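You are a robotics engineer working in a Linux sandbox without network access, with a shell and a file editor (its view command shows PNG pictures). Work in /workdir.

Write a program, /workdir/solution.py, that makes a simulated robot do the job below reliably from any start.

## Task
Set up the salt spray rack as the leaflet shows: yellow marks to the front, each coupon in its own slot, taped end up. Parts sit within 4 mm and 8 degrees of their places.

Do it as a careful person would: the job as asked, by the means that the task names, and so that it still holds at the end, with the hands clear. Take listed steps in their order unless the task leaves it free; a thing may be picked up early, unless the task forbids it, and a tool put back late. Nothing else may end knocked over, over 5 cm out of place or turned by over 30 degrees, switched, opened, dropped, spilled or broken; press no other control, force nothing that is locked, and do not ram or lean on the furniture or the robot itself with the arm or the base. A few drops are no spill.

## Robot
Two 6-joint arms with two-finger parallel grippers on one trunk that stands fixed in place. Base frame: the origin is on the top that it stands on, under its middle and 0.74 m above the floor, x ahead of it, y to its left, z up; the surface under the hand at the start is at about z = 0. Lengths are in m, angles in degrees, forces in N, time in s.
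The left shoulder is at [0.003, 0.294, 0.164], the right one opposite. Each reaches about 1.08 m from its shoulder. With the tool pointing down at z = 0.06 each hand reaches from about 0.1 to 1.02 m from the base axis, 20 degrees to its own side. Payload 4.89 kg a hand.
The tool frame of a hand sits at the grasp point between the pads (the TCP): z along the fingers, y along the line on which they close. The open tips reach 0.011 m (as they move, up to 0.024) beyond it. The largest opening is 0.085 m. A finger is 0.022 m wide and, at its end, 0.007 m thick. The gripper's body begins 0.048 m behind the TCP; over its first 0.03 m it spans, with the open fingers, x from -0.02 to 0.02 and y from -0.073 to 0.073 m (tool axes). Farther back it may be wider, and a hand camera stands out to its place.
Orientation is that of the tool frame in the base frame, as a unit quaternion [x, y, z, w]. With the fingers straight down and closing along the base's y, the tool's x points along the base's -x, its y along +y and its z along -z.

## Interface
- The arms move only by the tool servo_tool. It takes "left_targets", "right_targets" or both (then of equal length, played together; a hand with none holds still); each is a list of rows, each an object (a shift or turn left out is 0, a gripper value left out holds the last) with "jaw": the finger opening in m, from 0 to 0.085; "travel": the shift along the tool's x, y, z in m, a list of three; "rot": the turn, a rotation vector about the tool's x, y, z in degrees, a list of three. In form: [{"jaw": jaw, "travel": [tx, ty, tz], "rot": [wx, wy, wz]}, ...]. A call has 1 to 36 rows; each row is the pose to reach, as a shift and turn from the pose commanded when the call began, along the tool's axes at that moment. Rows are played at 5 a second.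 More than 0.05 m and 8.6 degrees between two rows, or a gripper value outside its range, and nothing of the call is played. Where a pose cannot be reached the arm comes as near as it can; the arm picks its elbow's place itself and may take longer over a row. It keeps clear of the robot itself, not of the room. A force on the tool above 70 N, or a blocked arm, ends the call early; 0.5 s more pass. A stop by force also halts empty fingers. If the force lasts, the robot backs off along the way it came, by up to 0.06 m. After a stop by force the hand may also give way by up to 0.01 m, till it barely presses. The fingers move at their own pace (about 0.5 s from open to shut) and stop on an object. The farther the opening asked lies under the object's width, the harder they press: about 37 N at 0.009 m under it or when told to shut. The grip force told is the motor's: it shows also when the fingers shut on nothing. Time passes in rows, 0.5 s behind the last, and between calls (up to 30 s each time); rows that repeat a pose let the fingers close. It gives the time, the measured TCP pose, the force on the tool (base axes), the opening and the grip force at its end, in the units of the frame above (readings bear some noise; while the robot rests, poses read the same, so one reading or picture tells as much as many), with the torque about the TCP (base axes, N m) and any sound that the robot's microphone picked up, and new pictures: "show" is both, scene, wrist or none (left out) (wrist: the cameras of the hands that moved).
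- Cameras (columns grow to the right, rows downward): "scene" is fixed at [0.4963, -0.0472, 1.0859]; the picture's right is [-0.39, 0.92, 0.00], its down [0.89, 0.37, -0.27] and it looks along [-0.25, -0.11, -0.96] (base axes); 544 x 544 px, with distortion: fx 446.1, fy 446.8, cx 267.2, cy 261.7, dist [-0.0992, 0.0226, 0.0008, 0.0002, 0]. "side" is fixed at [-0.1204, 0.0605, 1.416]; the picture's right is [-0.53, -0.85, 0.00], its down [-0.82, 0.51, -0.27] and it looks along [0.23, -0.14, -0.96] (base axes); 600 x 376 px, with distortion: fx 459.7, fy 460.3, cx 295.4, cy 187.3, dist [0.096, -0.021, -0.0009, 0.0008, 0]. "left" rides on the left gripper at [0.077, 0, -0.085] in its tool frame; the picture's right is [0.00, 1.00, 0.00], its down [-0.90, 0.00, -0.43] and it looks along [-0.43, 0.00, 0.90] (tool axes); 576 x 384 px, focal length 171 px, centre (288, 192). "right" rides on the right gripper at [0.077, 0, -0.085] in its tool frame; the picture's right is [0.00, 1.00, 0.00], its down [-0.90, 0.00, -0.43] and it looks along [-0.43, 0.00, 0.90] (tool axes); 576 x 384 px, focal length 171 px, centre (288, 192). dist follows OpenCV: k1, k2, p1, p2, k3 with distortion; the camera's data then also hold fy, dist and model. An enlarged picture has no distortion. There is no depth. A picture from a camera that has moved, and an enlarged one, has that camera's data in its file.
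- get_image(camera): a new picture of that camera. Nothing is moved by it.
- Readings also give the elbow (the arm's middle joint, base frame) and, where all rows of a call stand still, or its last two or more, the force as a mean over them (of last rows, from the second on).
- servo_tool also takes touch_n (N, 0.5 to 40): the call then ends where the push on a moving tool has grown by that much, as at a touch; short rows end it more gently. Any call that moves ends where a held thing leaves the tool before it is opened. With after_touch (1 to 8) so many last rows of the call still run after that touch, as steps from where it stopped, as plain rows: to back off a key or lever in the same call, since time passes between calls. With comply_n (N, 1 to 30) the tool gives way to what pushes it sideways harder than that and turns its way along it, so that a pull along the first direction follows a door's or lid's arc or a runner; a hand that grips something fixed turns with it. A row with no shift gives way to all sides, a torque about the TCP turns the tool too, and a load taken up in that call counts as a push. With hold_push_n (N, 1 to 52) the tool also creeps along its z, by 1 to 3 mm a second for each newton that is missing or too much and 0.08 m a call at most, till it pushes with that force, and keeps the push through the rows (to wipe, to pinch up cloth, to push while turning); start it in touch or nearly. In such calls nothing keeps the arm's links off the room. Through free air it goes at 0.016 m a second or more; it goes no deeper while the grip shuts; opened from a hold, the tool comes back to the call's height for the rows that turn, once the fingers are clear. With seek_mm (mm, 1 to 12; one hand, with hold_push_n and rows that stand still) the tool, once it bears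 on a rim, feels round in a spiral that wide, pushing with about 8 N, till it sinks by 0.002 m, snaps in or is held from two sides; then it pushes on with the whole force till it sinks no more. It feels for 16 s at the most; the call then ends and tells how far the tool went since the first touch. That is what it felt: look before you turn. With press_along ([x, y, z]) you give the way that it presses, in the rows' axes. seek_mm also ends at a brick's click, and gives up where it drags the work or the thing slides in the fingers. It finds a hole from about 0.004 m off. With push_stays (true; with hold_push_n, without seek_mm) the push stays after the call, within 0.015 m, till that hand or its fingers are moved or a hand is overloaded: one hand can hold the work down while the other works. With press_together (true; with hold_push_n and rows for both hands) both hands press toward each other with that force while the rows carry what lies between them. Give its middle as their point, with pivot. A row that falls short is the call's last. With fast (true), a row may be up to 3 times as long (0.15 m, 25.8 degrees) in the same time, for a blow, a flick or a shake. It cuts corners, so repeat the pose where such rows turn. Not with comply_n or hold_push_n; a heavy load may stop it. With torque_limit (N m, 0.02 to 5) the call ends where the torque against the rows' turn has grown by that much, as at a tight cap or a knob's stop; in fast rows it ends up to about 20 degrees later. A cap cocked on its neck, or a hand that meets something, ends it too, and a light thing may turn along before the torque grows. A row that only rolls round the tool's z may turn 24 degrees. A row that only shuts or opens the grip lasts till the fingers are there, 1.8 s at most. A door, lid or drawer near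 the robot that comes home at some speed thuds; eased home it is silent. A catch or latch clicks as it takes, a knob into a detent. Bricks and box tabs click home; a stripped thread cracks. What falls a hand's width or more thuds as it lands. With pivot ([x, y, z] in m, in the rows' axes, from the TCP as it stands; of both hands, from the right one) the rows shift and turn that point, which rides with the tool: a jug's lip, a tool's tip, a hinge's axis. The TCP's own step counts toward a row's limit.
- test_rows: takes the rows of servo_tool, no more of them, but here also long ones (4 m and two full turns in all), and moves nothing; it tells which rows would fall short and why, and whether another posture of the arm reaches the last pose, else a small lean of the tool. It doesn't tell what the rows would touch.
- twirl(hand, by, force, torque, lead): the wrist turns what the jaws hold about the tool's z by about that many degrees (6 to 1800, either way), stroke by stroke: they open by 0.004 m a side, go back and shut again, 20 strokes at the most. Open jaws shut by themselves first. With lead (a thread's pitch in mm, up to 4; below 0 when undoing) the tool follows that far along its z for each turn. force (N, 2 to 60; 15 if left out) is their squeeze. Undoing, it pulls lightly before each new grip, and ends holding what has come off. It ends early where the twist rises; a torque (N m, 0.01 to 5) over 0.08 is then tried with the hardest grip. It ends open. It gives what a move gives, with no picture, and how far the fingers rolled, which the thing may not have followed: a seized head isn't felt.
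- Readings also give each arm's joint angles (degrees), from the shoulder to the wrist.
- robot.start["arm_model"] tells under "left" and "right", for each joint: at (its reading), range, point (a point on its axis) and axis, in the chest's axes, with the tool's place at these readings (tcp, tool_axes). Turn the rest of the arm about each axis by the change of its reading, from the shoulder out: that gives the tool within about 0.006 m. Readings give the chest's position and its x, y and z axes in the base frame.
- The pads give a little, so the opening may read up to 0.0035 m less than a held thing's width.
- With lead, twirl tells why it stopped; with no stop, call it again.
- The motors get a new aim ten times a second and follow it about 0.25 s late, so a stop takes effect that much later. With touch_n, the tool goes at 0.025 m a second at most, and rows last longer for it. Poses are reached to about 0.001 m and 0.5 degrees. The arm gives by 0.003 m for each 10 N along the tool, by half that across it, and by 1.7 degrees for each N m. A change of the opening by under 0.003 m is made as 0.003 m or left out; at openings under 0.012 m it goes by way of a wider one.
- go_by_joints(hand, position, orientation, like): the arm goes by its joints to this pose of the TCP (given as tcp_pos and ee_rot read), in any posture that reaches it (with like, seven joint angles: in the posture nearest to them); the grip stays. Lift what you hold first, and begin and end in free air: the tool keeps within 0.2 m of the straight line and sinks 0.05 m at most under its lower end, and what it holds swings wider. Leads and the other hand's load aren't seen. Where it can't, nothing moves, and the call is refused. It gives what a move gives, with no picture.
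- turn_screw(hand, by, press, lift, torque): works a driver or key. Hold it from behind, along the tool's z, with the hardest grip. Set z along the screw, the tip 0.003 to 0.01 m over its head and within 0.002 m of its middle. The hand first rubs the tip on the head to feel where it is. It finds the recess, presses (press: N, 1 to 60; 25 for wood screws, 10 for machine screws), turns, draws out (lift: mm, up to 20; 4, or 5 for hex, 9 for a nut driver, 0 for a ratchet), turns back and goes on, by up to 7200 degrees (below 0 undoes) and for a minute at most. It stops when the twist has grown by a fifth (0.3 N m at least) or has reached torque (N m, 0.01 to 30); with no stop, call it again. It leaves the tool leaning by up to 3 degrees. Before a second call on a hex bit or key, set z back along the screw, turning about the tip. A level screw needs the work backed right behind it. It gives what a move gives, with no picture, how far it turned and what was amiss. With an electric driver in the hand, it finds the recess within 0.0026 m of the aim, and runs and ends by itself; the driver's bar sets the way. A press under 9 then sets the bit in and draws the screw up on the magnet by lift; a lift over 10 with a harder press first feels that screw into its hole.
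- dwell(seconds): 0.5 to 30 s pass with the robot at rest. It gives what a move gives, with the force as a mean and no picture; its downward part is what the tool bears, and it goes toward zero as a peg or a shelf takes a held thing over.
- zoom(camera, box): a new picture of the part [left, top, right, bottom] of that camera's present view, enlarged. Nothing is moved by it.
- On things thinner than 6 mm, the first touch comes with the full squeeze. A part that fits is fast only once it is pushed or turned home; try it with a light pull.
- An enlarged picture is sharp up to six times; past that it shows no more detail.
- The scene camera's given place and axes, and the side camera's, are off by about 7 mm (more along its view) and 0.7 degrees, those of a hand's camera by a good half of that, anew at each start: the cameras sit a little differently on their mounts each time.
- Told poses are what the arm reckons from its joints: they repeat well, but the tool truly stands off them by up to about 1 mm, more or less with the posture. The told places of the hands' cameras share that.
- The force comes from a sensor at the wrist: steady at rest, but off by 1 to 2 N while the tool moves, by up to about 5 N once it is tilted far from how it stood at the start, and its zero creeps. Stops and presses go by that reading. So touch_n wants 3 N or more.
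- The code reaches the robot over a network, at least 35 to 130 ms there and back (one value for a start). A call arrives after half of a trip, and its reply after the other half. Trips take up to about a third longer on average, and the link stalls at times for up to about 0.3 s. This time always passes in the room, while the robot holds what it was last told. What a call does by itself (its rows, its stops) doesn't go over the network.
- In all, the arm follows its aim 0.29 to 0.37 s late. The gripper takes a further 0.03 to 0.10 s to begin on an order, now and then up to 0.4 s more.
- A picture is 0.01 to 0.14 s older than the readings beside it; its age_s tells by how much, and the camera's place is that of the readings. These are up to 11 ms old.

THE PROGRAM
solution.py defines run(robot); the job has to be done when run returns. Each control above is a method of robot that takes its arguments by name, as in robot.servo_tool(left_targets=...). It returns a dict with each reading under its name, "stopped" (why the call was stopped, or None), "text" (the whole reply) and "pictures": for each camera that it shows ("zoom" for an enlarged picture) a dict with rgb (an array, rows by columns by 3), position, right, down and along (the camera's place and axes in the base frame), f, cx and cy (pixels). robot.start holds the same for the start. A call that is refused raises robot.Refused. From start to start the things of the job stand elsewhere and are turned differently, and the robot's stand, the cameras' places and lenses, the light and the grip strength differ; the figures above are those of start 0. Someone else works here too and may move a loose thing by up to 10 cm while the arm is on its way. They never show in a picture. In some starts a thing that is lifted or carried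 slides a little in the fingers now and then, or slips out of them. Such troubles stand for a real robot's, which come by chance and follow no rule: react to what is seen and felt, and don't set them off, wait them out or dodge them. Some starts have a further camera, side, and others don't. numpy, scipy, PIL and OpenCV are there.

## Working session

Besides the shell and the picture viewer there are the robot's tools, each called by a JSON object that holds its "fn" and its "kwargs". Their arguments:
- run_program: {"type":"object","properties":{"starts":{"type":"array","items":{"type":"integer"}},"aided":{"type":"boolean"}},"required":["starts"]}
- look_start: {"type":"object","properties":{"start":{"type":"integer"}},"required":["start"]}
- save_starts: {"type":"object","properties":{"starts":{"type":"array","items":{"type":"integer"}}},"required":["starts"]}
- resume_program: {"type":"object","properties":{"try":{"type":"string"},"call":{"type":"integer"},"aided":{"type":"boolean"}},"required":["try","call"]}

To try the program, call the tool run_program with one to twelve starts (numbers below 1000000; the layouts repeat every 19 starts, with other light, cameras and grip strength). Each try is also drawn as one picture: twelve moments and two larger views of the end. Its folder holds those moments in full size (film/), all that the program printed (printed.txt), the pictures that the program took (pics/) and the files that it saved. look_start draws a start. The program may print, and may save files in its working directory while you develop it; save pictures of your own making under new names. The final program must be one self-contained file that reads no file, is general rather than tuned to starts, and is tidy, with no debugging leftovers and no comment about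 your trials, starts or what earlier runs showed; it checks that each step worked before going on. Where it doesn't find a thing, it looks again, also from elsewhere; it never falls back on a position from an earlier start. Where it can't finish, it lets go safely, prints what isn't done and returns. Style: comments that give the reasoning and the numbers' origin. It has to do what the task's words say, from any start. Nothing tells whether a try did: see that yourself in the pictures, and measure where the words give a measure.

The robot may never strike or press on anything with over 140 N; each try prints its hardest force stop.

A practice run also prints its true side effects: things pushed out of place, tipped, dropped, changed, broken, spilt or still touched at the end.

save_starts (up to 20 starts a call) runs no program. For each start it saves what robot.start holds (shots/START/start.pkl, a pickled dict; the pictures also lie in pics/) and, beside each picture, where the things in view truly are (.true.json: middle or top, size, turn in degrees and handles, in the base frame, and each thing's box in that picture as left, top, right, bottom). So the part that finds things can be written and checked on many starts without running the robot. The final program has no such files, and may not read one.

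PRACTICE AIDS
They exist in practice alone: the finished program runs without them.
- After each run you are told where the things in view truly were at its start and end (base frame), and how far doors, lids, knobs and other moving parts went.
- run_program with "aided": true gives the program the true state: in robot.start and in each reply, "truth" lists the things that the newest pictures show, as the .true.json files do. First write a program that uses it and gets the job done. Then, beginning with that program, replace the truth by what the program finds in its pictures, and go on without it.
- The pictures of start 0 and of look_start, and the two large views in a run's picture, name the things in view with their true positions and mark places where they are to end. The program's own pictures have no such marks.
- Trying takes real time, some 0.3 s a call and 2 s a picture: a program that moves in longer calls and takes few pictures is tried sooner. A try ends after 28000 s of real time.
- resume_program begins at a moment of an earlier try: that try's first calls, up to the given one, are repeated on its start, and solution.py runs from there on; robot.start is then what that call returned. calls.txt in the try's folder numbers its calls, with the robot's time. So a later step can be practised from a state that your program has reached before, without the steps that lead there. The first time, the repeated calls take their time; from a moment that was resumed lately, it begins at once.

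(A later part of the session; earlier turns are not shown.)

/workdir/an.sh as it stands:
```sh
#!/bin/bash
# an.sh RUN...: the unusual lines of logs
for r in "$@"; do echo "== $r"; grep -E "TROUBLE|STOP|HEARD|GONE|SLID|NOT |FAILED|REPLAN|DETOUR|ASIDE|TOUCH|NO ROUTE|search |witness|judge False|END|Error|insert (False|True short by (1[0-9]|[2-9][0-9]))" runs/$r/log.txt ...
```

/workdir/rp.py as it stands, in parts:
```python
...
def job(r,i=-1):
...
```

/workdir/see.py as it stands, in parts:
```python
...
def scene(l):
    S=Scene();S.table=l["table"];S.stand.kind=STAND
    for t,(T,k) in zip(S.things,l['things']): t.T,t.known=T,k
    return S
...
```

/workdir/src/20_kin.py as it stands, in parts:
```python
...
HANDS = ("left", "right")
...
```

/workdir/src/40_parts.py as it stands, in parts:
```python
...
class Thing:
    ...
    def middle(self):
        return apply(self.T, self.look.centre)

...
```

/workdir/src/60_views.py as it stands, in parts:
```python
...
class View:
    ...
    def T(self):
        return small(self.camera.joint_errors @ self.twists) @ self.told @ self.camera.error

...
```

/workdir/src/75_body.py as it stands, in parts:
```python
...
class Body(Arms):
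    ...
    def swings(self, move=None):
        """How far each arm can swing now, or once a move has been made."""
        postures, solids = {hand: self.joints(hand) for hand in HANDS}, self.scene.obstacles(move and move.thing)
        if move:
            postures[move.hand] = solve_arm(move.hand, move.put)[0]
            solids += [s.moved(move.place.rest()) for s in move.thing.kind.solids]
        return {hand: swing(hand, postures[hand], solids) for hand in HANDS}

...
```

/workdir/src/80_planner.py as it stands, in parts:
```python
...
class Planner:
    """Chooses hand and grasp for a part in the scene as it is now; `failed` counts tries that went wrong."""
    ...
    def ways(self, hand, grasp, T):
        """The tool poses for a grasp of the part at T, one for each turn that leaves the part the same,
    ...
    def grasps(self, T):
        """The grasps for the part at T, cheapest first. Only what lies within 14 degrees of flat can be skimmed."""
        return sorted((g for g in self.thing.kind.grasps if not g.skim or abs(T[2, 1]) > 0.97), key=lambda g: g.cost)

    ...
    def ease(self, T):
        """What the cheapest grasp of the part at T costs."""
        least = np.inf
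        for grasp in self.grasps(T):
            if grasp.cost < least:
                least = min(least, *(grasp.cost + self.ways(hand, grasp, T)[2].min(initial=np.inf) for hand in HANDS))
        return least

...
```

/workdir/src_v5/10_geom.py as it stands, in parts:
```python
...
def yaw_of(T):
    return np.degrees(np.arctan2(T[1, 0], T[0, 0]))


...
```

```bash
cd /workdir && ls runs | tail -12 && ./an.sh 025_start3816 | tail -50
```

```text
024_start3817
024_start5702
025_start3800
025_start3801
025_start3803
025_start3804
025_start3807
025_start3809
025_start3814
025_start3816
025_start3817
025_start5702
 931.9 insert False short by 0.7 call 497
 960.0 pick brass left cost 16.7 g179 w75 lean 0/0 DETOUR call 516
 987.4 insert False short by 0.9 call 531
 988.5 STOP stopped in row 1 (left hand): the force on the tool passed its limit at 70 N (the readings are from after the sto
 991.4 put brass ASIDE call 534
1148.2 STOP stopped in row 22 (right hand): the held thing left the tool; the commanded pose is now the measured one call 634
1148.2 HEARD : thud
1149.4 TROUBLE the collector has slipped out
1153.6 search collector call 637
1189.9 search -> True [257, -356, 16] tilt 90 yaw -56 ERR [0.1 0.3 0.1] true tilt 90 yaw -56 [3s]
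1196.3 drive -> NO ROUTE left [ 44.4 -19.9 69.9 49.7 89.7 60.9] [ 70.3 71.2 15.2 68.2 101.1 104. ] 
1203.7 drive -> NO ROUTE left [ 0. -20. 70. 49.9 90. 60.9] [ 70.3 71.2 15.2 68.2 101.1 104. ] 
1203.7 TROUBLE there is no way to the collector
1209.6 drive -> NO ROUTE left [ 0. -16. 59.9 43.8 90. 60.8] [ 70.3 71.2 15.2 68.2 101.1 104. ] 
1215.9 drive -> NO ROUTE left [ 0.1 -20. 69.9 49.8 90. 60.9] [ 70.3 71.2 15.2 68.2 101.1 104. ] 
1215.9 TROUBLE there is no way to the collector
1221.7 drive -> NO ROUTE left [ 0.2 -15.8 59.7 43.8 90. 61.1] [ 70.3 71.2 15.2 68.2 101.1 104. ] 
1228.0 drive -> NO ROUTE left [ 0. -20. 69.9 49.8 90. 60.9] [ 70.3 71.2 15.2 68.2 101.1 104. ] 
1228.0 TROUBLE there is no way to the collector
1233.8 drive -> NO ROUTE left [ 0. -15.9 59.6 43.7 90. 60.9] [ 70.3 71.2 15.2 68.2 101.1 104. ] 
1240.0 drive -> NO ROUTE left [ 0.1 -20. 70. 49.9 90. 60.9] [ 70.3 71.2 15.2 68.2 101.1 104. ] 
1240.0 TROUBLE there is no way to the collector
1245.9 drive -> NO ROUTE left [ 0.1 -15.9 59.8 43.8 90. 60.9] [ 70.3 71.2 15.2 68.2 101.1 104. ] 
1252.1 drive -> NO ROUTE left [ 0.1 -19.9 69.8 49.9 90. 61. ] [ 70.3 71.2 15.2 68.2 101.1 104. ] 
1252.1 TROUBLE there is no way to the collector
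1257.9 drive -> NO ROUTE left [ 0.1 -15.9 59.7 43.7 90. 61. ] [ 70.3 71.2 15.2 68.2 101.1 104. ] 
1264.1 drive -> NO ROUTE left [ 0.1 -19.9 69.9 49.9 90. 60.9] [ 70.3 71.2 15.2 68.2 101.1 104. ] 
1264.1 TROUBLE there is no way to the collector
1270.0 drive -> NO ROUTE left [ 0. -15.8 59.6 43.7 90. 60.9] [ 70.3 71.2 15.2 68.2 101.1 104. ] 
1276.2 drive -> NO ROUTE left [ 0.3 -20. 70. 50.1 90.2 60.7] [ 70.3 71.2 15.2 68.2 101.1 104. ] 
1276.2 TROUBLE there is no way to the collector
1282.3 drive -> NO ROUTE left [ 0.3 -16. 59.9 44. 90.2 60.7] [ 70.3 71.2 15.2 68.2 101.1 104. ] 
1288.4 drive -> NO ROUTE left [ 0.3 -19.9 69.9 50. 90.2 61.2] [ 70.3 71.2 15.2 68.2 101.1 104. ] 
1288.4 TROUBLE there is no way to the collector
1294.2 drive -> NO ROUTE left [ 0.1 -15.8 59.6 43.6 90. 61. ] [ 70.3 71.2 15.2 68.2 101.1 104. ] 
1300.4 drive -> NO ROUTE left [ 0.1 -19.8 69.7 49.7 90. 61. ] [ 70.3 71.2 15.2 68.2 101.1 104. ] 
1300.4 TROUBLE there is no way to the collector
1306.2 drive -> NO ROUTE left [ 0.1 -16. 59.9 43.9 90. 61. ] [ 70.3 71.2 15.2 68.2 101.1 104. ] 
1312.5 drive -> NO ROUTE left [ 0. -20. 69.9 49.9 90. 60.9] [ 70.3 71.2 15.2 68.2 101.1 104. ] 
1312.5 TROUBLE there is no way to the collector
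1318.3 drive -> NO ROUTE left [ -0.1 -15.9 59.6 43.7 90. 60.8] [ 70.3 71.2 15.2 68.2 101.1 104. ] 
1324.5 drive -> NO ROUTE left [ 0.2 -19.9 70. 50. 90. 61.1] [ 70.3 71.2 15.2 68.2 101.1 104. ] 
1324.5 TROUBLE there is no way to the collector
1330.5 drive -> NO ROUTE left [ 0.2 -16. 60. 44. 90. 61.1] [ 70.3 71.2 15.2 68.2 101.1 104. ] 
1336.7 drive -> NO ROUTE left [ 0. -19.8 69.7 49.6 90. 60.8] [ 70.3 71.2 15.2 68.2 101.1 104. ] 
1336.7 TROUBLE there is no way to the collector
1342.5 drive -> NO ROUTE left [ 0. -15.8 59.6 43.5 90. 60.8] [ 70.3 71.2 15.2 68.2 101.1 104. ] 
1348.7 drive -> NO ROUTE left [ 0.1 -19.8 69.8 49.7 90. 61. ] [ 70.3 71.2 15.2 68.2 101.1 104. ] 
1348.7 TROUBLE there is no way to the collector
1352.9 END calls 733 pics 184 cpu 237 real 1738
```

```bash
cd /workdir && cat rp.py t1.py fake.py; cat drop.py
```

```text
# rebuilds the job from a logged picture: rp.job(run, index)
import os,sys,pickle,time
from dev import *
os.environ['DEVLOG']='/tmp/x.txt';G={'__name__':'x'}
exec(open('solution.py').read(),G);globals().update({k:v for k,v in G.items() if k not in('start','truth','__name__')})
def job(r,i=-1):
    l=pickle.load(open(f'runs/{r}/log.pkl','rb'))[i]
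    class R: pass
    R.start=start(0);j=G['_D']['job']=Job(R);s=j.scene;s.table=l['table'];s.stand.kind=STAND;j.locks=None
    for h in HANDS:
        T=skeleton(h,l['q'][h])[0][0];j.state[h+'_joint angles']=np.insert(l['q'][h],2,0);j.state[h+'_tcp_pos']=T[:3,3];j.state[h+'_ee_rot']=Rotation.from_matrix(T[:3,:3]).as_quat()
    for t,(T,k) in zip(s.things,l['things']): t.T,t.known=T,T is not None
    for p in j.places:
        for t in s.parts:
            if t.kind is p.kind and p.ready() and within(t.kind,t.T,p.rest(),.004,7): p.part=t
    return j
from rp import *
j=job('025_start3817');print(j.swings())
for t in j.scene.things: print(t.name,(t.middle()*1e3).round(),round(yaw_of(t.T)),(t.T[2,:3]*100).round())
L=pickle.load(open('runs/025_start3817/log.pkl','rb'));print(len(L))
t,own=j.waiting(j.steps[2])[0];P=Planner(j,t,j.failed);print(t.name,P.ease(t.T))
for g in P.grasps(t.T):
    w=[len(P.ways(h,g,t.T)[0]) for h in HANDS]
    if sum(w): print(t.kind.grasps.index(g),round(g.cost,1),g.width,g.T[:3,2].round(2),w)
# a kinematic stand-in for the robot with perfect sight, to check plans without the simulator
from dev import *
import sys,time,os
def go(arg):
    i,seed=arg;G={'__name__':'x'};os.environ['DEVLOG']=f'/workdir/v/fake{i}_{seed}.txt'
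    exec(compile(open('solution.py').read(),'solution.py','exec'),G);globals().update({k:v for k,v in G.items() if k not in('start','truth','__name__')})
    class Fake:
        class Refused(Exception): pass
        def __init__(s,i):
            s.start=start(i);s.st={k:v for k,v in s.start.items() if k not in('pictures','truth')};s.width=None
        def servo_tool(s,**k):
            for h in HANDS:
                if h+'_targets' in k:
                    rows=k[h+'_targets'];assert len(rows)<=36
                    T0=pose(s.st[h+'_tcp_pos'],Rotation.from_quat(s.st[h+'_ee_rot']).as_matrix());last=np.eye(4)
                    for r in rows:
                        D=small([*r.get('travel',(0,0,0)),*np.radians(r.get('rot',(0,0,0)))]);g=gap(last,D);assert g[0]<=.05 and g[1]<=8.6,g;last=D
                        if 'jaw' in r: s.st[h+'_gripper_width']=s.width if s.width and r['jaw']<s.width else r['jaw']
                    T=T0@last;s.st[h+'_tcp_pos']=T[:3,3];s.st[h+'_ee_rot']=Rotation.from_matrix(T[:3,:3]).as_quat();q=solve_arm(h,T)[0]
                    if np.isnan(q).any():
                        lo,hi=G['Q_LOW'].copy(),G['Q_HIGH'].copy();G['Q_LOW']-=4;G['Q_HIGH']+=4;q=solve_arm(h,T)[0];G['Q_LOW'][:]=lo;G['Q_HIGH'][:]=hi;assert not np.isnan(q).any()
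                    s.st[h+'_joint angles']=np.insert(q,2,0);s.st['time_s']+=.5+len(rows)*.2
            return dict(s.st,stopped=None)
        def dwell(s,**k): return dict(s.st,stopped=None)
    f=Fake(i%19);tr=truth(i%19);COLOURS=[k.name for k in COUPONS];W=[(G['_kn'](t['name']),flat(*t['centre'][:2],t['yaw'],t['foot_top_z'][0])) for t in tr]
    cs=[T for n,T in W if n in COLOURS]
    if not any(n=='stand' for n,T in W): W.append(('stand',flat(*np.mean([T[:2,3] for T in cs],0),yaw_of(cs[0]))))
    rest=[T for n,T in W if n=='rest'];tab=TABLES[i%19]
    if i>=100: W,tab=LAYOUT(i)
    def look(s,h,points=None,margin=.015):
        G['_D']['pics'].append(0);c=s.cameras[h];T=s.tool(h)@MOUNT;b=c.part(None if points is None else apply(inv(T),points),margin);z=576/(b[2]-b[0])
        p=dict(f=171*z,cx=(288-b[0])*z,cy=(192-b[1])*z,right=T[:3,0],down=T[:3,1],along=T[:3,2],rgb=np.zeros((384,576,3),'u1'))
        return View(p,c,s.tool(h),np.zeros((5,6)),arm_solids(h,s.joints(h),[],.01)[:-1]+MAST+arm_solids(other(h),s.joints(other(h)),[],.01))
    Body.look=look;G['table_extent']=lambda v:tab;G['calibrate']=lambda *a:None
    Scene.match=lambda s,t,T,*a,**k:Match(G['_D'].update(score=.7) or .7,T,.7,100);Scene.tell_ends=lambda *a:None;Scene.refit_held=lambda s,t,*a:t.T;Scene.anchor=Scene.review=Scene.line_up=Camera.whiten=lambda *a:None
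    def find(s,t,*a,**k):
        if t.T is not None and (t.name not in COLOURS or abs(t.T[2,3]-.009)>1e-4): s.put(t,t.T);return True
        for n,T in W:
            if n==t.name and all(not o.known or norm(o.T[:3,3]-T[:3,3])>.001 for o in s.things): s.put(t,T);return True
        return False
    Scene.find=find;Scene.sort_coupons=lambda s,v:(setattr(s.stand,'kind',STAND),[find(s,t) for t in s.lost()])
    pk=Job.pick
    def pick(s,m):
        f.width=m.grasp.width
        return pk(s,m)
    Job.pick=pick;ln=Arms.line
    def line(s,h,T,step=.03,rest=0,touch=None):
        if step==.002: ln(s,h,pose(.007*unit(s.tool(h)[:3,3]-T[:3,3]))@T);return True
        return ln(s,h,T,step,rest,touch)
    Arms.line=line
    if seed: SCRAMBLE(G,seed)
    t=time.time();out=[];G['print']=lambda *a,**k:print(*a,**k) if 'file' in k else out.append(' '.join(map(str,a)))
    G['run'](f);L=open(os.environ['DEVLOG']).read().split('\n')
    picks=' '.join(f"{w[2][:4]}:{w[3][0]}{w[5]}"+('F' if w[7]=='w4' else '')+('D' if 'DETOUR' in w else '') for w in map(str.split,L) if len(w)>6 and w[1]=='pick')
    print(i,seed,f"{time.time()-t:.0f}s {f.st['time_s']:.0f}",picks,dict(Counter(o for o in out if 'set up' not in o)),[l.split()[3] for l in L if 'post_witness' in l],flush=True)
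TABLES=pickle.load(open('tables.pkl','rb'))
def LAYOUT(i):
    rng=np.random.default_rng(i);U=rng.uniform;N=rng.normal
    while True:
        _,far,yr,_=TABLES[i%19];c=yr+.667;q=np.delete(start(i%19)['left_joint angles'],2);W=[];S=[]
        def add(k,gen,room=.025):
            for _ in range(60):
                T=gen();P=apply(T,np.vstack([k.look.rim,k.look.spot]));P[:,2]=.005
                if min(norm(P[:,:2]-(ARM_FOOT*MIRROR[h])[:2]).min() for h in HANDS)<.105 or norm(P[:,:2]).min()<.065 or P[:,0].min()<-.04: continue
                if k is not LEAFLET and (P[:,0].max()>far-.08 or P[:,1].min()<yr+.08 or P[:,1].max()>yr+1.26): continue
                if any(cv2.pointPolygonTest(h,tuple(map(float,p[:2])),True)>-room for h in S for p in P[::3]): continue
                Q=apply(T,[(a,b,0) for a in(-.21,.21) for b in(-.097,.097)]) if k is LEAFLET else P
                S.append(cv2.convexHull(Q[:,:2].astype('f4')));W.append((k.name,T));return True
            return False
        ok=add(REST,lambda:flat(far-.34,yr+.365,-90)) and add(LEAFLET,lambda:flat(far-.15+N()*.015,c+.04+N()*.07,-91+N()*6),.01)
        ok=ok and add(BASE,lambda:flat(U(.13,.37),c+N()*.06,-90+N()*6 if U()<.6 else U(-180,180)))
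        ok=ok and add(STAND,lambda:flat(U(.14,.4),c+.31+N()*.05,-90+U(-38,38)))
        if not ok: continue
        T=W[-1][1]
        Ls,rs=link_spheres(skeleton('left',q)[1])
        if clearance([s.moved(T) for s in FULL_STAND.solids],Ls[:,SHOULDER],(rs+BULGE)[SHOULDER])[0]<0: continue
        for k,H in zip(rng.permutation(6),HOLDERS): W.append((COUPONS[k].name,T@H))
        if all(add(k,lambda:flat(U(0,.6),U(yr+.13,c+.15),U(-180,180))) for k in (COMB,COMB,COLLECTOR,COLLECTOR,FUNNEL,FUNNEL)):
            return W,np.array([-.05,far,yr,yr+1.335])
def SCRAMBLE(G,seed):
    # after the survey, lays one part down somewhere at random near its way to the rack
    Job=G['Job'];adv=Job.advance;rng=np.random.default_rng(seed);which=rng.integers(12);st={'n':0}
    def advance(s,places):
        if sum(p.filled() for p in s.places)==which and not st['n']:
            st['n']=1;t=[t for t in s.scene.known(*[p.part for p in s.places]) if t.kind is places[0].kind][0];a,b=t.middle(),places[0].goal()[:3,3]
            rests=t.kind.rests+([pose((0,0,.026))@turn('x',180)] if t.kind is COMB else [])
            for _ in range(500):
                X=a+rng.uniform()*(b-a)+rng.normal(0,.04,3);R=rests[rng.integers(len(rests))];T=flat(*X[:2],rng.uniform(0,360))@R
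                P=apply(T,t.look.spot)
                if min(x.distance(P).min() for x in s.scene.obstacles(t)+FIXED)>.001 and P[:,0].max()<s.scene.table[1] and P[:,0].min()>s.scene.table[0]: s.scene.put(t,T);G['_say']('SCRAMBLED',t.name,T.round(2).tolist());break
        return adv(s,places)
    Job.advance=advance
if __name__=='__main__':
    from multiprocessing import Pool
    args=[tuple(map(int,(a+':0').split(':')[:2])) for a in sys.argv[1:]]
    with Pool(2,maxtasksperchild=1) as p: p.map(go,args,1)
# a crude rigid-body drop, for statistics of how parts come to lie: drop.py n kind... -> drops.pkl
from gs import *
def cloud(kind):
    P=[]
    for s in kind.solids:
        h=s.half
        if s.round:
            for z in np.linspace(-h[2],h[2],max(2,int(h[2]/.003))):
                a=np.linspace(0,2*np.pi,36,endpoint=False);P+=list(apply(s.T,np.column_stack([h[0]*np.cos(a),h[0]*np.sin(a),z+0*a])))
        else:
            g=np.stack(np.meshgrid(*[np.linspace(-x,x,max(2,int(x/.0022))) for x in h]),-1).reshape(-1,3);g=g[(np.abs(np.abs(g)-h)<1e-9).any(1)];P+=list(apply(s.T,g))
    return np.array(P)
def fall(kind,T,v,w,solids,tab):
    P=cloud(kind);c=np.array([0,0,.05]) if kind is FUNNEL else kind.look.centre;P=P-c
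    I=np.diag(np.sum(P*P)/len(P)-np.mean(P*P,0));Ii=np.linalg.inv(I);x=apply(T,c);R=T[:3,:3].copy();dt=4e-4;still=0
    def sd(X,S): return np.min([X[:,2],tab[1]-X[:,0],X[:,1]-tab[2],tab[3]-X[:,1]]+[s.distance(X) for s in S],0)
    D=np.vstack([np.zeros(3),1e-5*np.eye(3)])
    for i in range(5000):
        if i%10==0:
            S=[s for s in solids if s.distance(x)<.07];X=x+P@R.T;d=sd(X,S);m=.001+10*dt*(norm(v)+.05*norm(w)+.05);A=P[d<m];S=[s for s in S if s.distance(X).min()<m]
        F=np.array([0,0,-9.81]);M=np.zeros(3)
        if len(A):
            r=A@R.T;d=sd(x+r,S);k=d<0
            if k.any():
                r=r[k];e=sd((x+r+D[:,None]).reshape(-1,3),S).reshape(4,-1);n=unit((e[1:]-e[0]).T);u=v+np.cross(w,r);un=np.sum(u*n,1);ut=u-un[:,None]*n
                fn=np.maximum(-2e5*e[0]-220*un,0)/k.sum();ft=-unit(ut)*np.minimum(.6*fn,300*norm(ut)/k.sum())[:,None];f=fn[:,None]*n+ft
                F=F+f.sum(0);M=np.cross(r,f).sum(0);w=w*(1-2*dt)
        v=v+F*dt;w=w+R@Ii@R.T@M*dt;x=x+v*dt;R=cv2.Rodrigues(w*dt)[0]@R
        still=still+1 if norm(v)<.004 and norm(w)<.15 else 0
        if still>150: break
    return pose(x-R@c,R)
def setup(n,name):
    rng=np.random.default_rng(n);i=100+n%400
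    W,tab=fake.LAYOUT(i)
    class R: pass
    R.start=start(i%19);j=G['_D']['job']=Job(R);s=j.scene;s.table=tab;s.stand.kind=STAND;j.locks=None
    for nm,T in W: s.put([t for t in s.things if t.name==nm and not t.known][0],T)
    ks=[k for k,p in enumerate(j.places) if p.kind.name==name or name=='coupon' and p.kind in COUPONS];k=rng.choice(ks)
    for p in j.places[:k]:
        p.part=[t for t in s.known(*[q.part for q in j.places]) if t.kind is p.kind][0];s.put(p.part,p.rest())
    p=j.places[k];t=[t for t in s.known(*[q.part for q in j.places]) if t.kind is p.kind][0]
    return j,t,p,rng
def dropped(a):
    j,t,p,rng=setup(*a);s=j.scene;sol=s.obstacles(t)+FIXED;u=rng.uniform()**1.5
    T=between(shift(z=.04)@t.T,shift(z=.04)@p.goal(),u);T=pose(rng.normal(0,.015,3)*(1,1,0))@T@turn('x',rng.normal(0,5))@turn('y',rng.normal(0,5));P=cloud(t.kind)
    while min(x.distance(apply(T,P)).min() for x in sol)<.012: T=shift(z=.01)@T
    return fall(t.kind,T,unit(p.goal()[:3,3]-t.T[:3,3])*rng.uniform(0,.12),rng.normal(0,1.5,3),sol,s.table)
if __name__=='__main__':
    from multiprocessing import Pool
    D=pickle.load(open('drops.pkl','rb')) if os.path.exists('drops.pkl') else {}
    for name in sys.argv[2:]:
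        A=[(n,name) for n in range(int(sys.argv[1])) if (n,name) not in D];t0=time.time()
        with Pool(2) as p: D.update(zip(A,p.map(dropped,A,1)))
        pickle.dump(D,open('drops.pkl','wb'));print(name,time.time()-t0,flush=True)
```

```bash
cd /workdir && export OMP_NUM_THREADS=1 && cat > t1.py <<'E'
from rp import *
j=job('025_start3817');print(j.swings())
for t in j.scene.things: print(t.name,(t.middle()*1e3).round(),round(yaw_of(t.T)),(t.T[2,:3]*100).round())
for t in j.scene.parts:
    if t.name in('brass','nickel','green'):
        P=Planner(j,t,j.failed);print(t.name,P.ease(t.T))
        for g in P.grasps(t.T):
            w=[len(P.ways(h,g,t.T)[0]) for h in HANDS]
            if sum(w): print('  ',t.kind.grasps.index(g),round(g.cost,1),g.width,g.T[:3,2].round(2),w)
E
python3 t1.py | head -70; cat src/70_scene.py
```

```text
{'left': (np.float64(5.399999999999999), np.float64(298.4)), 'right': (np.float64(-282.9), np.float64(395.1))}
leaflet [578.  37. 130.] -88 [  0.   0. 100.]
base [171. 245.  17.] 5 [  0.   0. 100.]
stand [395. 491.  10.] -114 [  0.   0. 100.]
rest [ 410. -160.   17.] 90 [  0.   0. 100.]
comb [215. 249.  31.] 5 [  0.   0. 100.]
comb [126. 240.  31.] 5 [  0.   0. 100.]
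funnel [315.  74.  36.] 0 [  0.   0. 100.]
funnel [136.  74.  36.] 2 [  0.   0. 100.]
collector [ 272. -115.   37.] 9 [  0.   0. 100.]
collector [258. -11.  37.] -4 [  0.   0. 100.]
red [124. 281.  58.] 5 [  0. -39.  92.]
purple [211. 289.  58.] 5 [  0. -39.  92.]
black [125. 251.  58.] 5 [  0. -39.  92.]
nickel [416. 499.  40.] -93 [  0. -35.  94.]
brass [426. 477.  42.] -114 [ -1.   0. 100.]
green [330. 429.  42.] -114 [  0.  -1. 100.]
nickel inf
brass 11.620432406585474
   361 11.0 0.003 [ 0.5  0.  -0.9] [0, 1]
   373 11.0 0.003 [ 0.5  0.  -0.9] [0, 1]
   372 12.0 0.003 [ 0.9  0.  -0.5] [1, 1]
   407 12.0 0.003 [-0.9  0.  -0.5] [1, 0]
green 4.8201691047022877e-05
   8 0.0 0.05 [ 0.  0. -1.] [0, 2]
   7 0.3 0.05 [ 0.   0.2 -1. ] [0, 2]
   9 0.3 0.05 [-0.  -0.2 -1. ] [0, 2]
   6 0.7 0.05 [ 0.   0.3 -0.9] [0, 1]
   10 0.7 0.05 [-0.  -0.3 -0.9] [0, 1]
   5 1.0 0.05 [ 0.   0.5 -0.9] [0, 1]
   25 1.0 0.05 [ 0.  0. -1.] [0, 2]
   4 1.3 0.05 [ 0.   0.6 -0.8] [0, 1]
   24 1.3 0.05 [ 0.   0.2 -1. ] [0, 1]
   26 1.3 0.05 [-0.  -0.2 -1. ] [0, 1]
   23 1.7 0.05 [ 0.   0.3 -0.9] [0, 1]
   27 1.7 0.05 [-0.  -0.3 -0.9] [0, 1]
   3 1.7 0.05 [ 0.   0.8 -0.6] [0, 1]
   22 2.0 0.05 [ 0.   0.5 -0.9] [0, 1]
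   21 2.3 0.05 [ 0.   0.6 -0.8] [0, 1]
   38 2.3 0.05 [ 0.   0.2 -1. ] [0, 1]
   39 2.3 0.05 [-0.  -0.2 -1. ] [0, 1]
   37 2.7 0.05 [ 0.   0.3 -0.9] [0, 1]
   40 2.7 0.05 [-0.  -0.3 -0.9] [0, 1]
   20 2.7 0.05 [ 0.   0.8 -0.6] [0, 1]
   11 3.0 0.05 [-0.  -0.5 -0.9] [0, 1]
   36 3.0 0.05 [ 0.   0.5 -0.9] [0, 1]
   12 3.3 0.05 [-0.  -0.6 -0.8] [0, 1]
   35 3.3 0.05 [ 0.   0.6 -0.8] [0, 1]
   48 3.3 0.05 [ 0.   0.2 -1. ] [0, 1]
   49 3.3 0.05 [-0.  -0.2 -1. ] [0, 1]
   47 3.7 0.05 [ 0.   0.3 -0.9] [0, 1]
   50 3.7 0.05 [-0.  -0.3 -0.9] [0, 1]
   13 3.7 0.05 [-0.  -0.8 -0.6] [0, 1]
   34 3.7 0.05 [ 0.   0.8 -0.6] [0, 1]
   28 4.0 0.05 [-0.  -0.5 -0.9] [0, 1]
   46 4.0 0.05 [ 0.   0.5 -0.9] [0, 1]
   113 4.0 0.0035 [ 0.  0. -1.] [0, 1]
   29 4.3 0.05 [-0.  -0.6 -0.8] [0, 1]
   45 4.3 0.05 [ 0.   0.6 -0.8] [0, 1]
   61 4.5 0.05 [ 0.   0.7 -0.7] [0, 1]
   112 4.5 0.0035 [ 0.3  0.  -1. ] [0, 1]
   30 4.7 0.05 [-0.  -0.8 -0.6] [0, 1]
   44 4.7 0.05 [ 0.   0.8 -0.6] [0, 1]
   41 5.0 0.05 [-0.  -0.5 -0.9] [0, 1]
   111 5.0 0.0035 [ 0.5  0.  -0.9] [0, 1]
   122 5.2 0.0035 [ 0.  0. -1.] [0, 1]
   42 5.3 0.05 [-0.  -0.6 -0.8] [0, 1]
   79 5.5 0.05 [ 0.   0.7 -0.7] [0, 1]
   110 5.5 0.0035 [ 0.7  0.  -0.7] [0, 1]
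   43 5.7 0.05 [-0.  -0.8 -0.6] [0, 1]


# ------------------------------------------------------------------ what is where
# How far a thing may be from where it is thought to be: as it stood or in its seat (about
# upright axes), after a fall (about its own) and between the pads (about the tool's).
AT_REST = slack((3, 3, 0.5), (1.5, 1.5, 3))
CAPTIVE = slack((0.8, 0.8, 0), (0, 0, 0.8))
ANYHOW = slack((5, 5, 5), (8, 8, 8))
SEATED = slack((1.5, 1.5, 0.7), (1, 1, 1))
SLIDING = slack((6, 0.7, 0.7), (0.7, 0.7, 0.7))
SWINGING = slack((7, 7, 1), (2, 2, 6))
ADRIFT = slack((3, 3, 3), (0, 0, 0))  # what the two hands' cameras may differ by
# A score is the share of a thing's edges times that of its colours which the views bear out.
# Close views give about 0.5 to 0.8 where it is and under 0.2 where it is not; far ones less.
LIKELY, SURE = 0.13, 0.3
# Of its edges alone a thing has over 0.32 borne out where it is, and mostly under 0.2 where it is not.
IN_PLACE = 0.27
Match = namedtuple("Match", "score T edges shown")
MARKS = [PAINT_NAMES.index(paint) for paint in ("yellow", "tape", "cap")]


def offset(kind, A, B):
    """How far apart two poses of a thing are, for all that one can see: (m at its middle, degrees)."""
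    far = norm(apply(A, kind.look.centre) - apply(B, kind.look.centre))
    if kind.round:
        return far, angle(A[:3, 2], B[:3, 2])
    return far, min(gap(A @ a, B)[1] for a in kind.alike)


def within(kind, A, B, far, turned):
    return bool(np.all(np.less(offset(kind, A, B), (far, turned))))


class Scene:
    """The things on the table, as the pictures have shown them."""

    def __init__(self):
        kinds = (LEAFLET, BASE, FULL_STAND, REST, COMB, COMB, FUNNEL, FUNNEL, COLLECTOR, COLLECTOR, *COUPONS)
        self.things = [Thing(kind) for kind in kinds]
        self.leaflet, self.base, self.stand, self.rest = self.things[:4]
        self.parts = self.things[4:]
        self.table = None
        self.rng = np.random.default_rng(0)

    def known(self, *but):
        return [t for t in self.things if t.known and t not in but]

    def lost(self):
        return [t for t in self.things if not t.known]

    def hiding(self, thing):
        return [s.moved(t.T) for t in self.known(thing) for s in t.look.solids]

    def obstacles(self, *but):
        return [s for t in self.things if t.T is not None and t not in but for s in t.solids()]

    def put(self, thing, T):
        # A round thing's x axis is kept level, so that level grasps are among its turns.
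        if thing.kind.round:
            T = frame(T[:3, 3], T[:3, 2], np.cross(UP, T[:3, 2]) if abs(T[2, 2]) < 0.98 else (1, 0, 0))
        thing.T, thing.known = T, True

    def match(self, thing, T, views, play, axes=None, reach=0.008):
        """The best fit near T, with its score, its share of edges alone and how many edge points the views show."""
        hiding = self.hiding(thing)
        if play is None or (thing not in self.parts and play is not ADRIFT):
            play, axes = STANDING, pose(apply(T, thing.look.centre))
        T = fit(thing.look, T, views, hiding, play, axes, reach)
        shown, edges, colours = agreement(thing.look, T, views, hiding)
        share = edges * min(shown / 25, 1)
        return Match(share * colours, T, share, shown)

    def best(self, thing, starts, views, play, axes=None, reach=0.008):
        return max((self.match(thing, T, views, play, axes, reach) for T in starts), key=lambda m: m.score)[:2]

    def refit(self, thing, views, play=AT_REST):
        """Brings a thing's pose up to date if the views bear it out; tells whether they do.

        Lines that run side by side are easily mistaken, so it stays near its pose unless one farther off is
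        clearly better. If it was at rest and its edges are still there, its colours matter little: they change
        with what it mirrors."""
        near, far = (self.match(thing, thing.T, views, play, pose(thing.middle()), reach) for reach in (0.002, 0.008))
        best = far if far.score > 1.2 * near.score else near
        settled = thing not in self.parts or (play is AT_REST and near.edges > IN_PLACE + 0.08)
        if best.score < (LIKELY if settled else SURE):
            return False
        self.put(thing, best.T)
        return True

    def line_up(self, thing, views):
        """Long edges fit as well when slid along themselves, so a thing that stands is also tried to either side."""
        if thing not in self.parts:
            starts = [thing.T @ shift(share * thing.look.size) for share in np.linspace(-0.4, 0.4, 15)]
            self.put(thing, self.best(thing, starts, views, None, reach=0.012)[1])

    def confirm(self, thing, T, views):
        """Fits a holder that can only be close to T; tells whether it may be there, for it is often mostly hidden."""
        match = self.match(thing, T, views, CAPTIVE, pose(apply(T, thing.look.centre)), 0.002)
        self.put(thing, match.T if match.score >= LIKELY else T)
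        return match.score >= LIKELY or match.shown < 50

    def tell_ends(self, thing, views):
        """Turns a thing end for end, about any of its axes, if the views have its mark elsewhere.

        A mark counts for a pose where it is seen, and against it where it ought to be."""
        look, hiding = thing.look, self.hiding(thing)
        mark = np.isin(look.spot_paint, MARKS)

        def evidence(T):
            seen = [colours(look, T, view, hiding) for view in views]
            return sum(facing[mark] @ (suits[mark] - 0.3) for facing, suits in seen)

        axes, middle = "xyz" if thing in self.parts else "z", shift(*look.centre)
        turned = max((thing.T @ middle @ turn(axis, 180) @ inv(middle) for axis in axes), key=evidence)
        if evidence(turned) > evidence(thing.T) + 0.5:
            self.put(thing, turned)

    def exposed(self, thing, T, views):
        """Whether the views show the thing's faces; a coupon seen along its plane has under 12 points in view."""
        return sum(colours(thing.look, T, view, self.hiding(thing))[0].sum() for view in views) > 18

    def refit_held(self, thing, tool, views):
        """The pose of a held thing, or None if it is not seen.

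        Most likely it sits as it did; it may have slid down between the pads, and least
        likely it has swung about them. Each score is weighed by that."""
        axes = frame(tool[:3, 3], tool[:3, 1], -UP)
        slid = [pose(far * axes[:3, 0]) @ thing.T for far in (0, 0.008, 0.016, 0.024, -0.008)]
        tries = [(1, slid[:1], 0 * SEATED), (0.92, slid[:1], SEATED), (0.85, slid, SLIDING)]
        tries += [(0.72 - abs(swing) / 200, [axes @ turn("z", swing) @ inv(axes) @ T for T in slid], SWINGING)
                  for swing in (0, -15, 15, -30, 30, -45, 45)]
        most, best = LIKELY, None
        for weight, starts, play in tries:
            if most < 0.75 * weight:
                score, T = self.best(thing, starts, views, play, axes, 0.003 if len(starts) == 1 else 0.008)
                if score * weight > most and (play is not SWINGING or score > SURE and self.exposed(thing, T, views)):
                    most, best = score * weight, T
        return best

    def anchor(self, view, thing):
        """Shifts a view so that it shows a thing just where that is held to be."""
        score, T = self.best(thing, [thing.T], [view], ADRIFT, pose(thing.middle()))
        if score >= LIKELY:
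            view.told = thing.T @ inv(T) @ view.told

    def review(self, views, X):
        """Marks the things near the point X as lost that the views show not to be there."""
        for thing in [t for t in self.known() if norm(t.middle()[:2] - X[:2]) < 0.2 + t.look.size]:
            near = self.match(thing, thing.T, views, AT_REST, pose(thing.middle()), 0.002)
            if near.shown >= 50 and near.edges < IN_PLACE:
                far = self.match(thing, thing.T, views, AT_REST, pose(thing.middle()))
                thing.known = far.score >= SURE and within(thing.kind, far.T, thing.T, 0.008, 10)

    def possible(self, thing, T):
        """Whether a thing could be at T: between the walls, and in no other thing deeper than its seat lets it."""
        P = apply(T, thing.look.spot[:60])
        _, far, right, left = self.table
        beyond = np.max([P[:, 0] - far, P[:, 1] - left, right - P[:, 1]], 0)
        if beyond.max() > 0.03 or beyond.mean() > 0.005:
            return False
        for other_thing in self.known(thing):
            inside = np.min([s.distance(P) for s in other_thing.solids()], 0) < 0.001
            if inside.mean() > (0.55 if thing in self.parts and other_thing.kind is not thing.kind else 0.2):
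                return False
        return True

    def find(self, thing, views, area, hints=(), tumbled=False, least=LIKELY, not_at=()):
        """Searches the views for a thing: colours and hints say roughly where it may be, edges settle it."""
        def admitted(T):
            X = apply(T, thing.look.centre)
            in_view = any(view.shows(view.project(X)) for view in views)
            return in_view and all(norm(X - wrong) > 0.02 for wrong in not_at) and self.possible(thing, T)

        if not views:
            return False
        clues = [Clues(view, thing.look, self.known(thing), self.table) for view in views]
        found = [self.match(thing, T, views, ANYHOW) for T in hints]
        starts = []
        for lie in [*thing.kind.lies, None] if tumbled and thing in self.parts else [np.eye(4)]:
            own = []
            for gain, T in candidates(thing.look, clues, area, lie, self.rng):
                if len(own) < 6 and not any(within(thing.kind, T, old, 0.2 * thing.look.size, 12) for _, old, _ in own):
                    own.append((gain, T, ANYHOW if lie is None else None))
            starts += own
        enough, reach = max(0, 0.4 * max(start[0] for start in starts)), 0.012 + 0.04 * thing.look.size
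        found += [self.match(thing, T, views, play, reach=reach) for gain, T, play in starts if gain > enough]
        found = [match for match in found if match.score >= least and admitted(match.T)]
        if found:
            self.put(thing, max(found, key=lambda match: match.score).T)
            self.line_up(thing, views)
        return bool(found)

    def take_stock(self, views):
        """Finds all but the coupons, and with that how the cameras truly sit.

        Till they are set right all scores are low, so the things that are hardest to mistake come first."""
        others = (LEAFLET, BASE, FULL_STAND, REST, COMB, FUNNEL, COLLECTOR)
        for kinds, least in (((FUNNEL,), 0.08), ((LEAFLET, BASE), LIKELY), (others, 0.2), (others, 0.25)):
            things = [thing for thing in self.things if thing.kind in kinds]
            for thing in things:
                thing.known = thing.known and self.match(thing, thing.T, views, None).score >= least
            for thing in things:
                if not thing.known and not self.find(thing, views, self.table, least=least):
                    thing.T = None
            calibrate(self.known(), views, self.hiding)
        for thing in self.known():
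            self.line_up(thing, views)

    def vacant_holders(self):
        return [T for T in self.stand.T @ HOLDERS if all(norm(t.T[:3, 3] - T[:3, 3]) > 0.01 for t in self.known())]

    def sort_coupons(self, views):
        """Tells by their colours which coupon stands in which holder of the stand."""
        self.stand.kind = STAND
        coupons, spots = [t for t in self.things if t.kind in COUPONS], list(self.stand.T @ HOLDERS)
        plates = [COUPONS[0].solids[0].moved(T) for T in spots]
        hiding = [self.hiding(None) + plates[:i] + plates[i + 1:] for i in range(len(spots))]
        suits = [[agreement(t.look, T, views, solids)[2] for T, solids in zip(spots, hiding)] for t in coupons]
        for i, j in zip(*linear_sum_assignment(suits, maximize=True)):
            self.put(coupons[i], spots[j])
        for coupon in coupons:
            coupon.known = self.refit(coupon, views)
```

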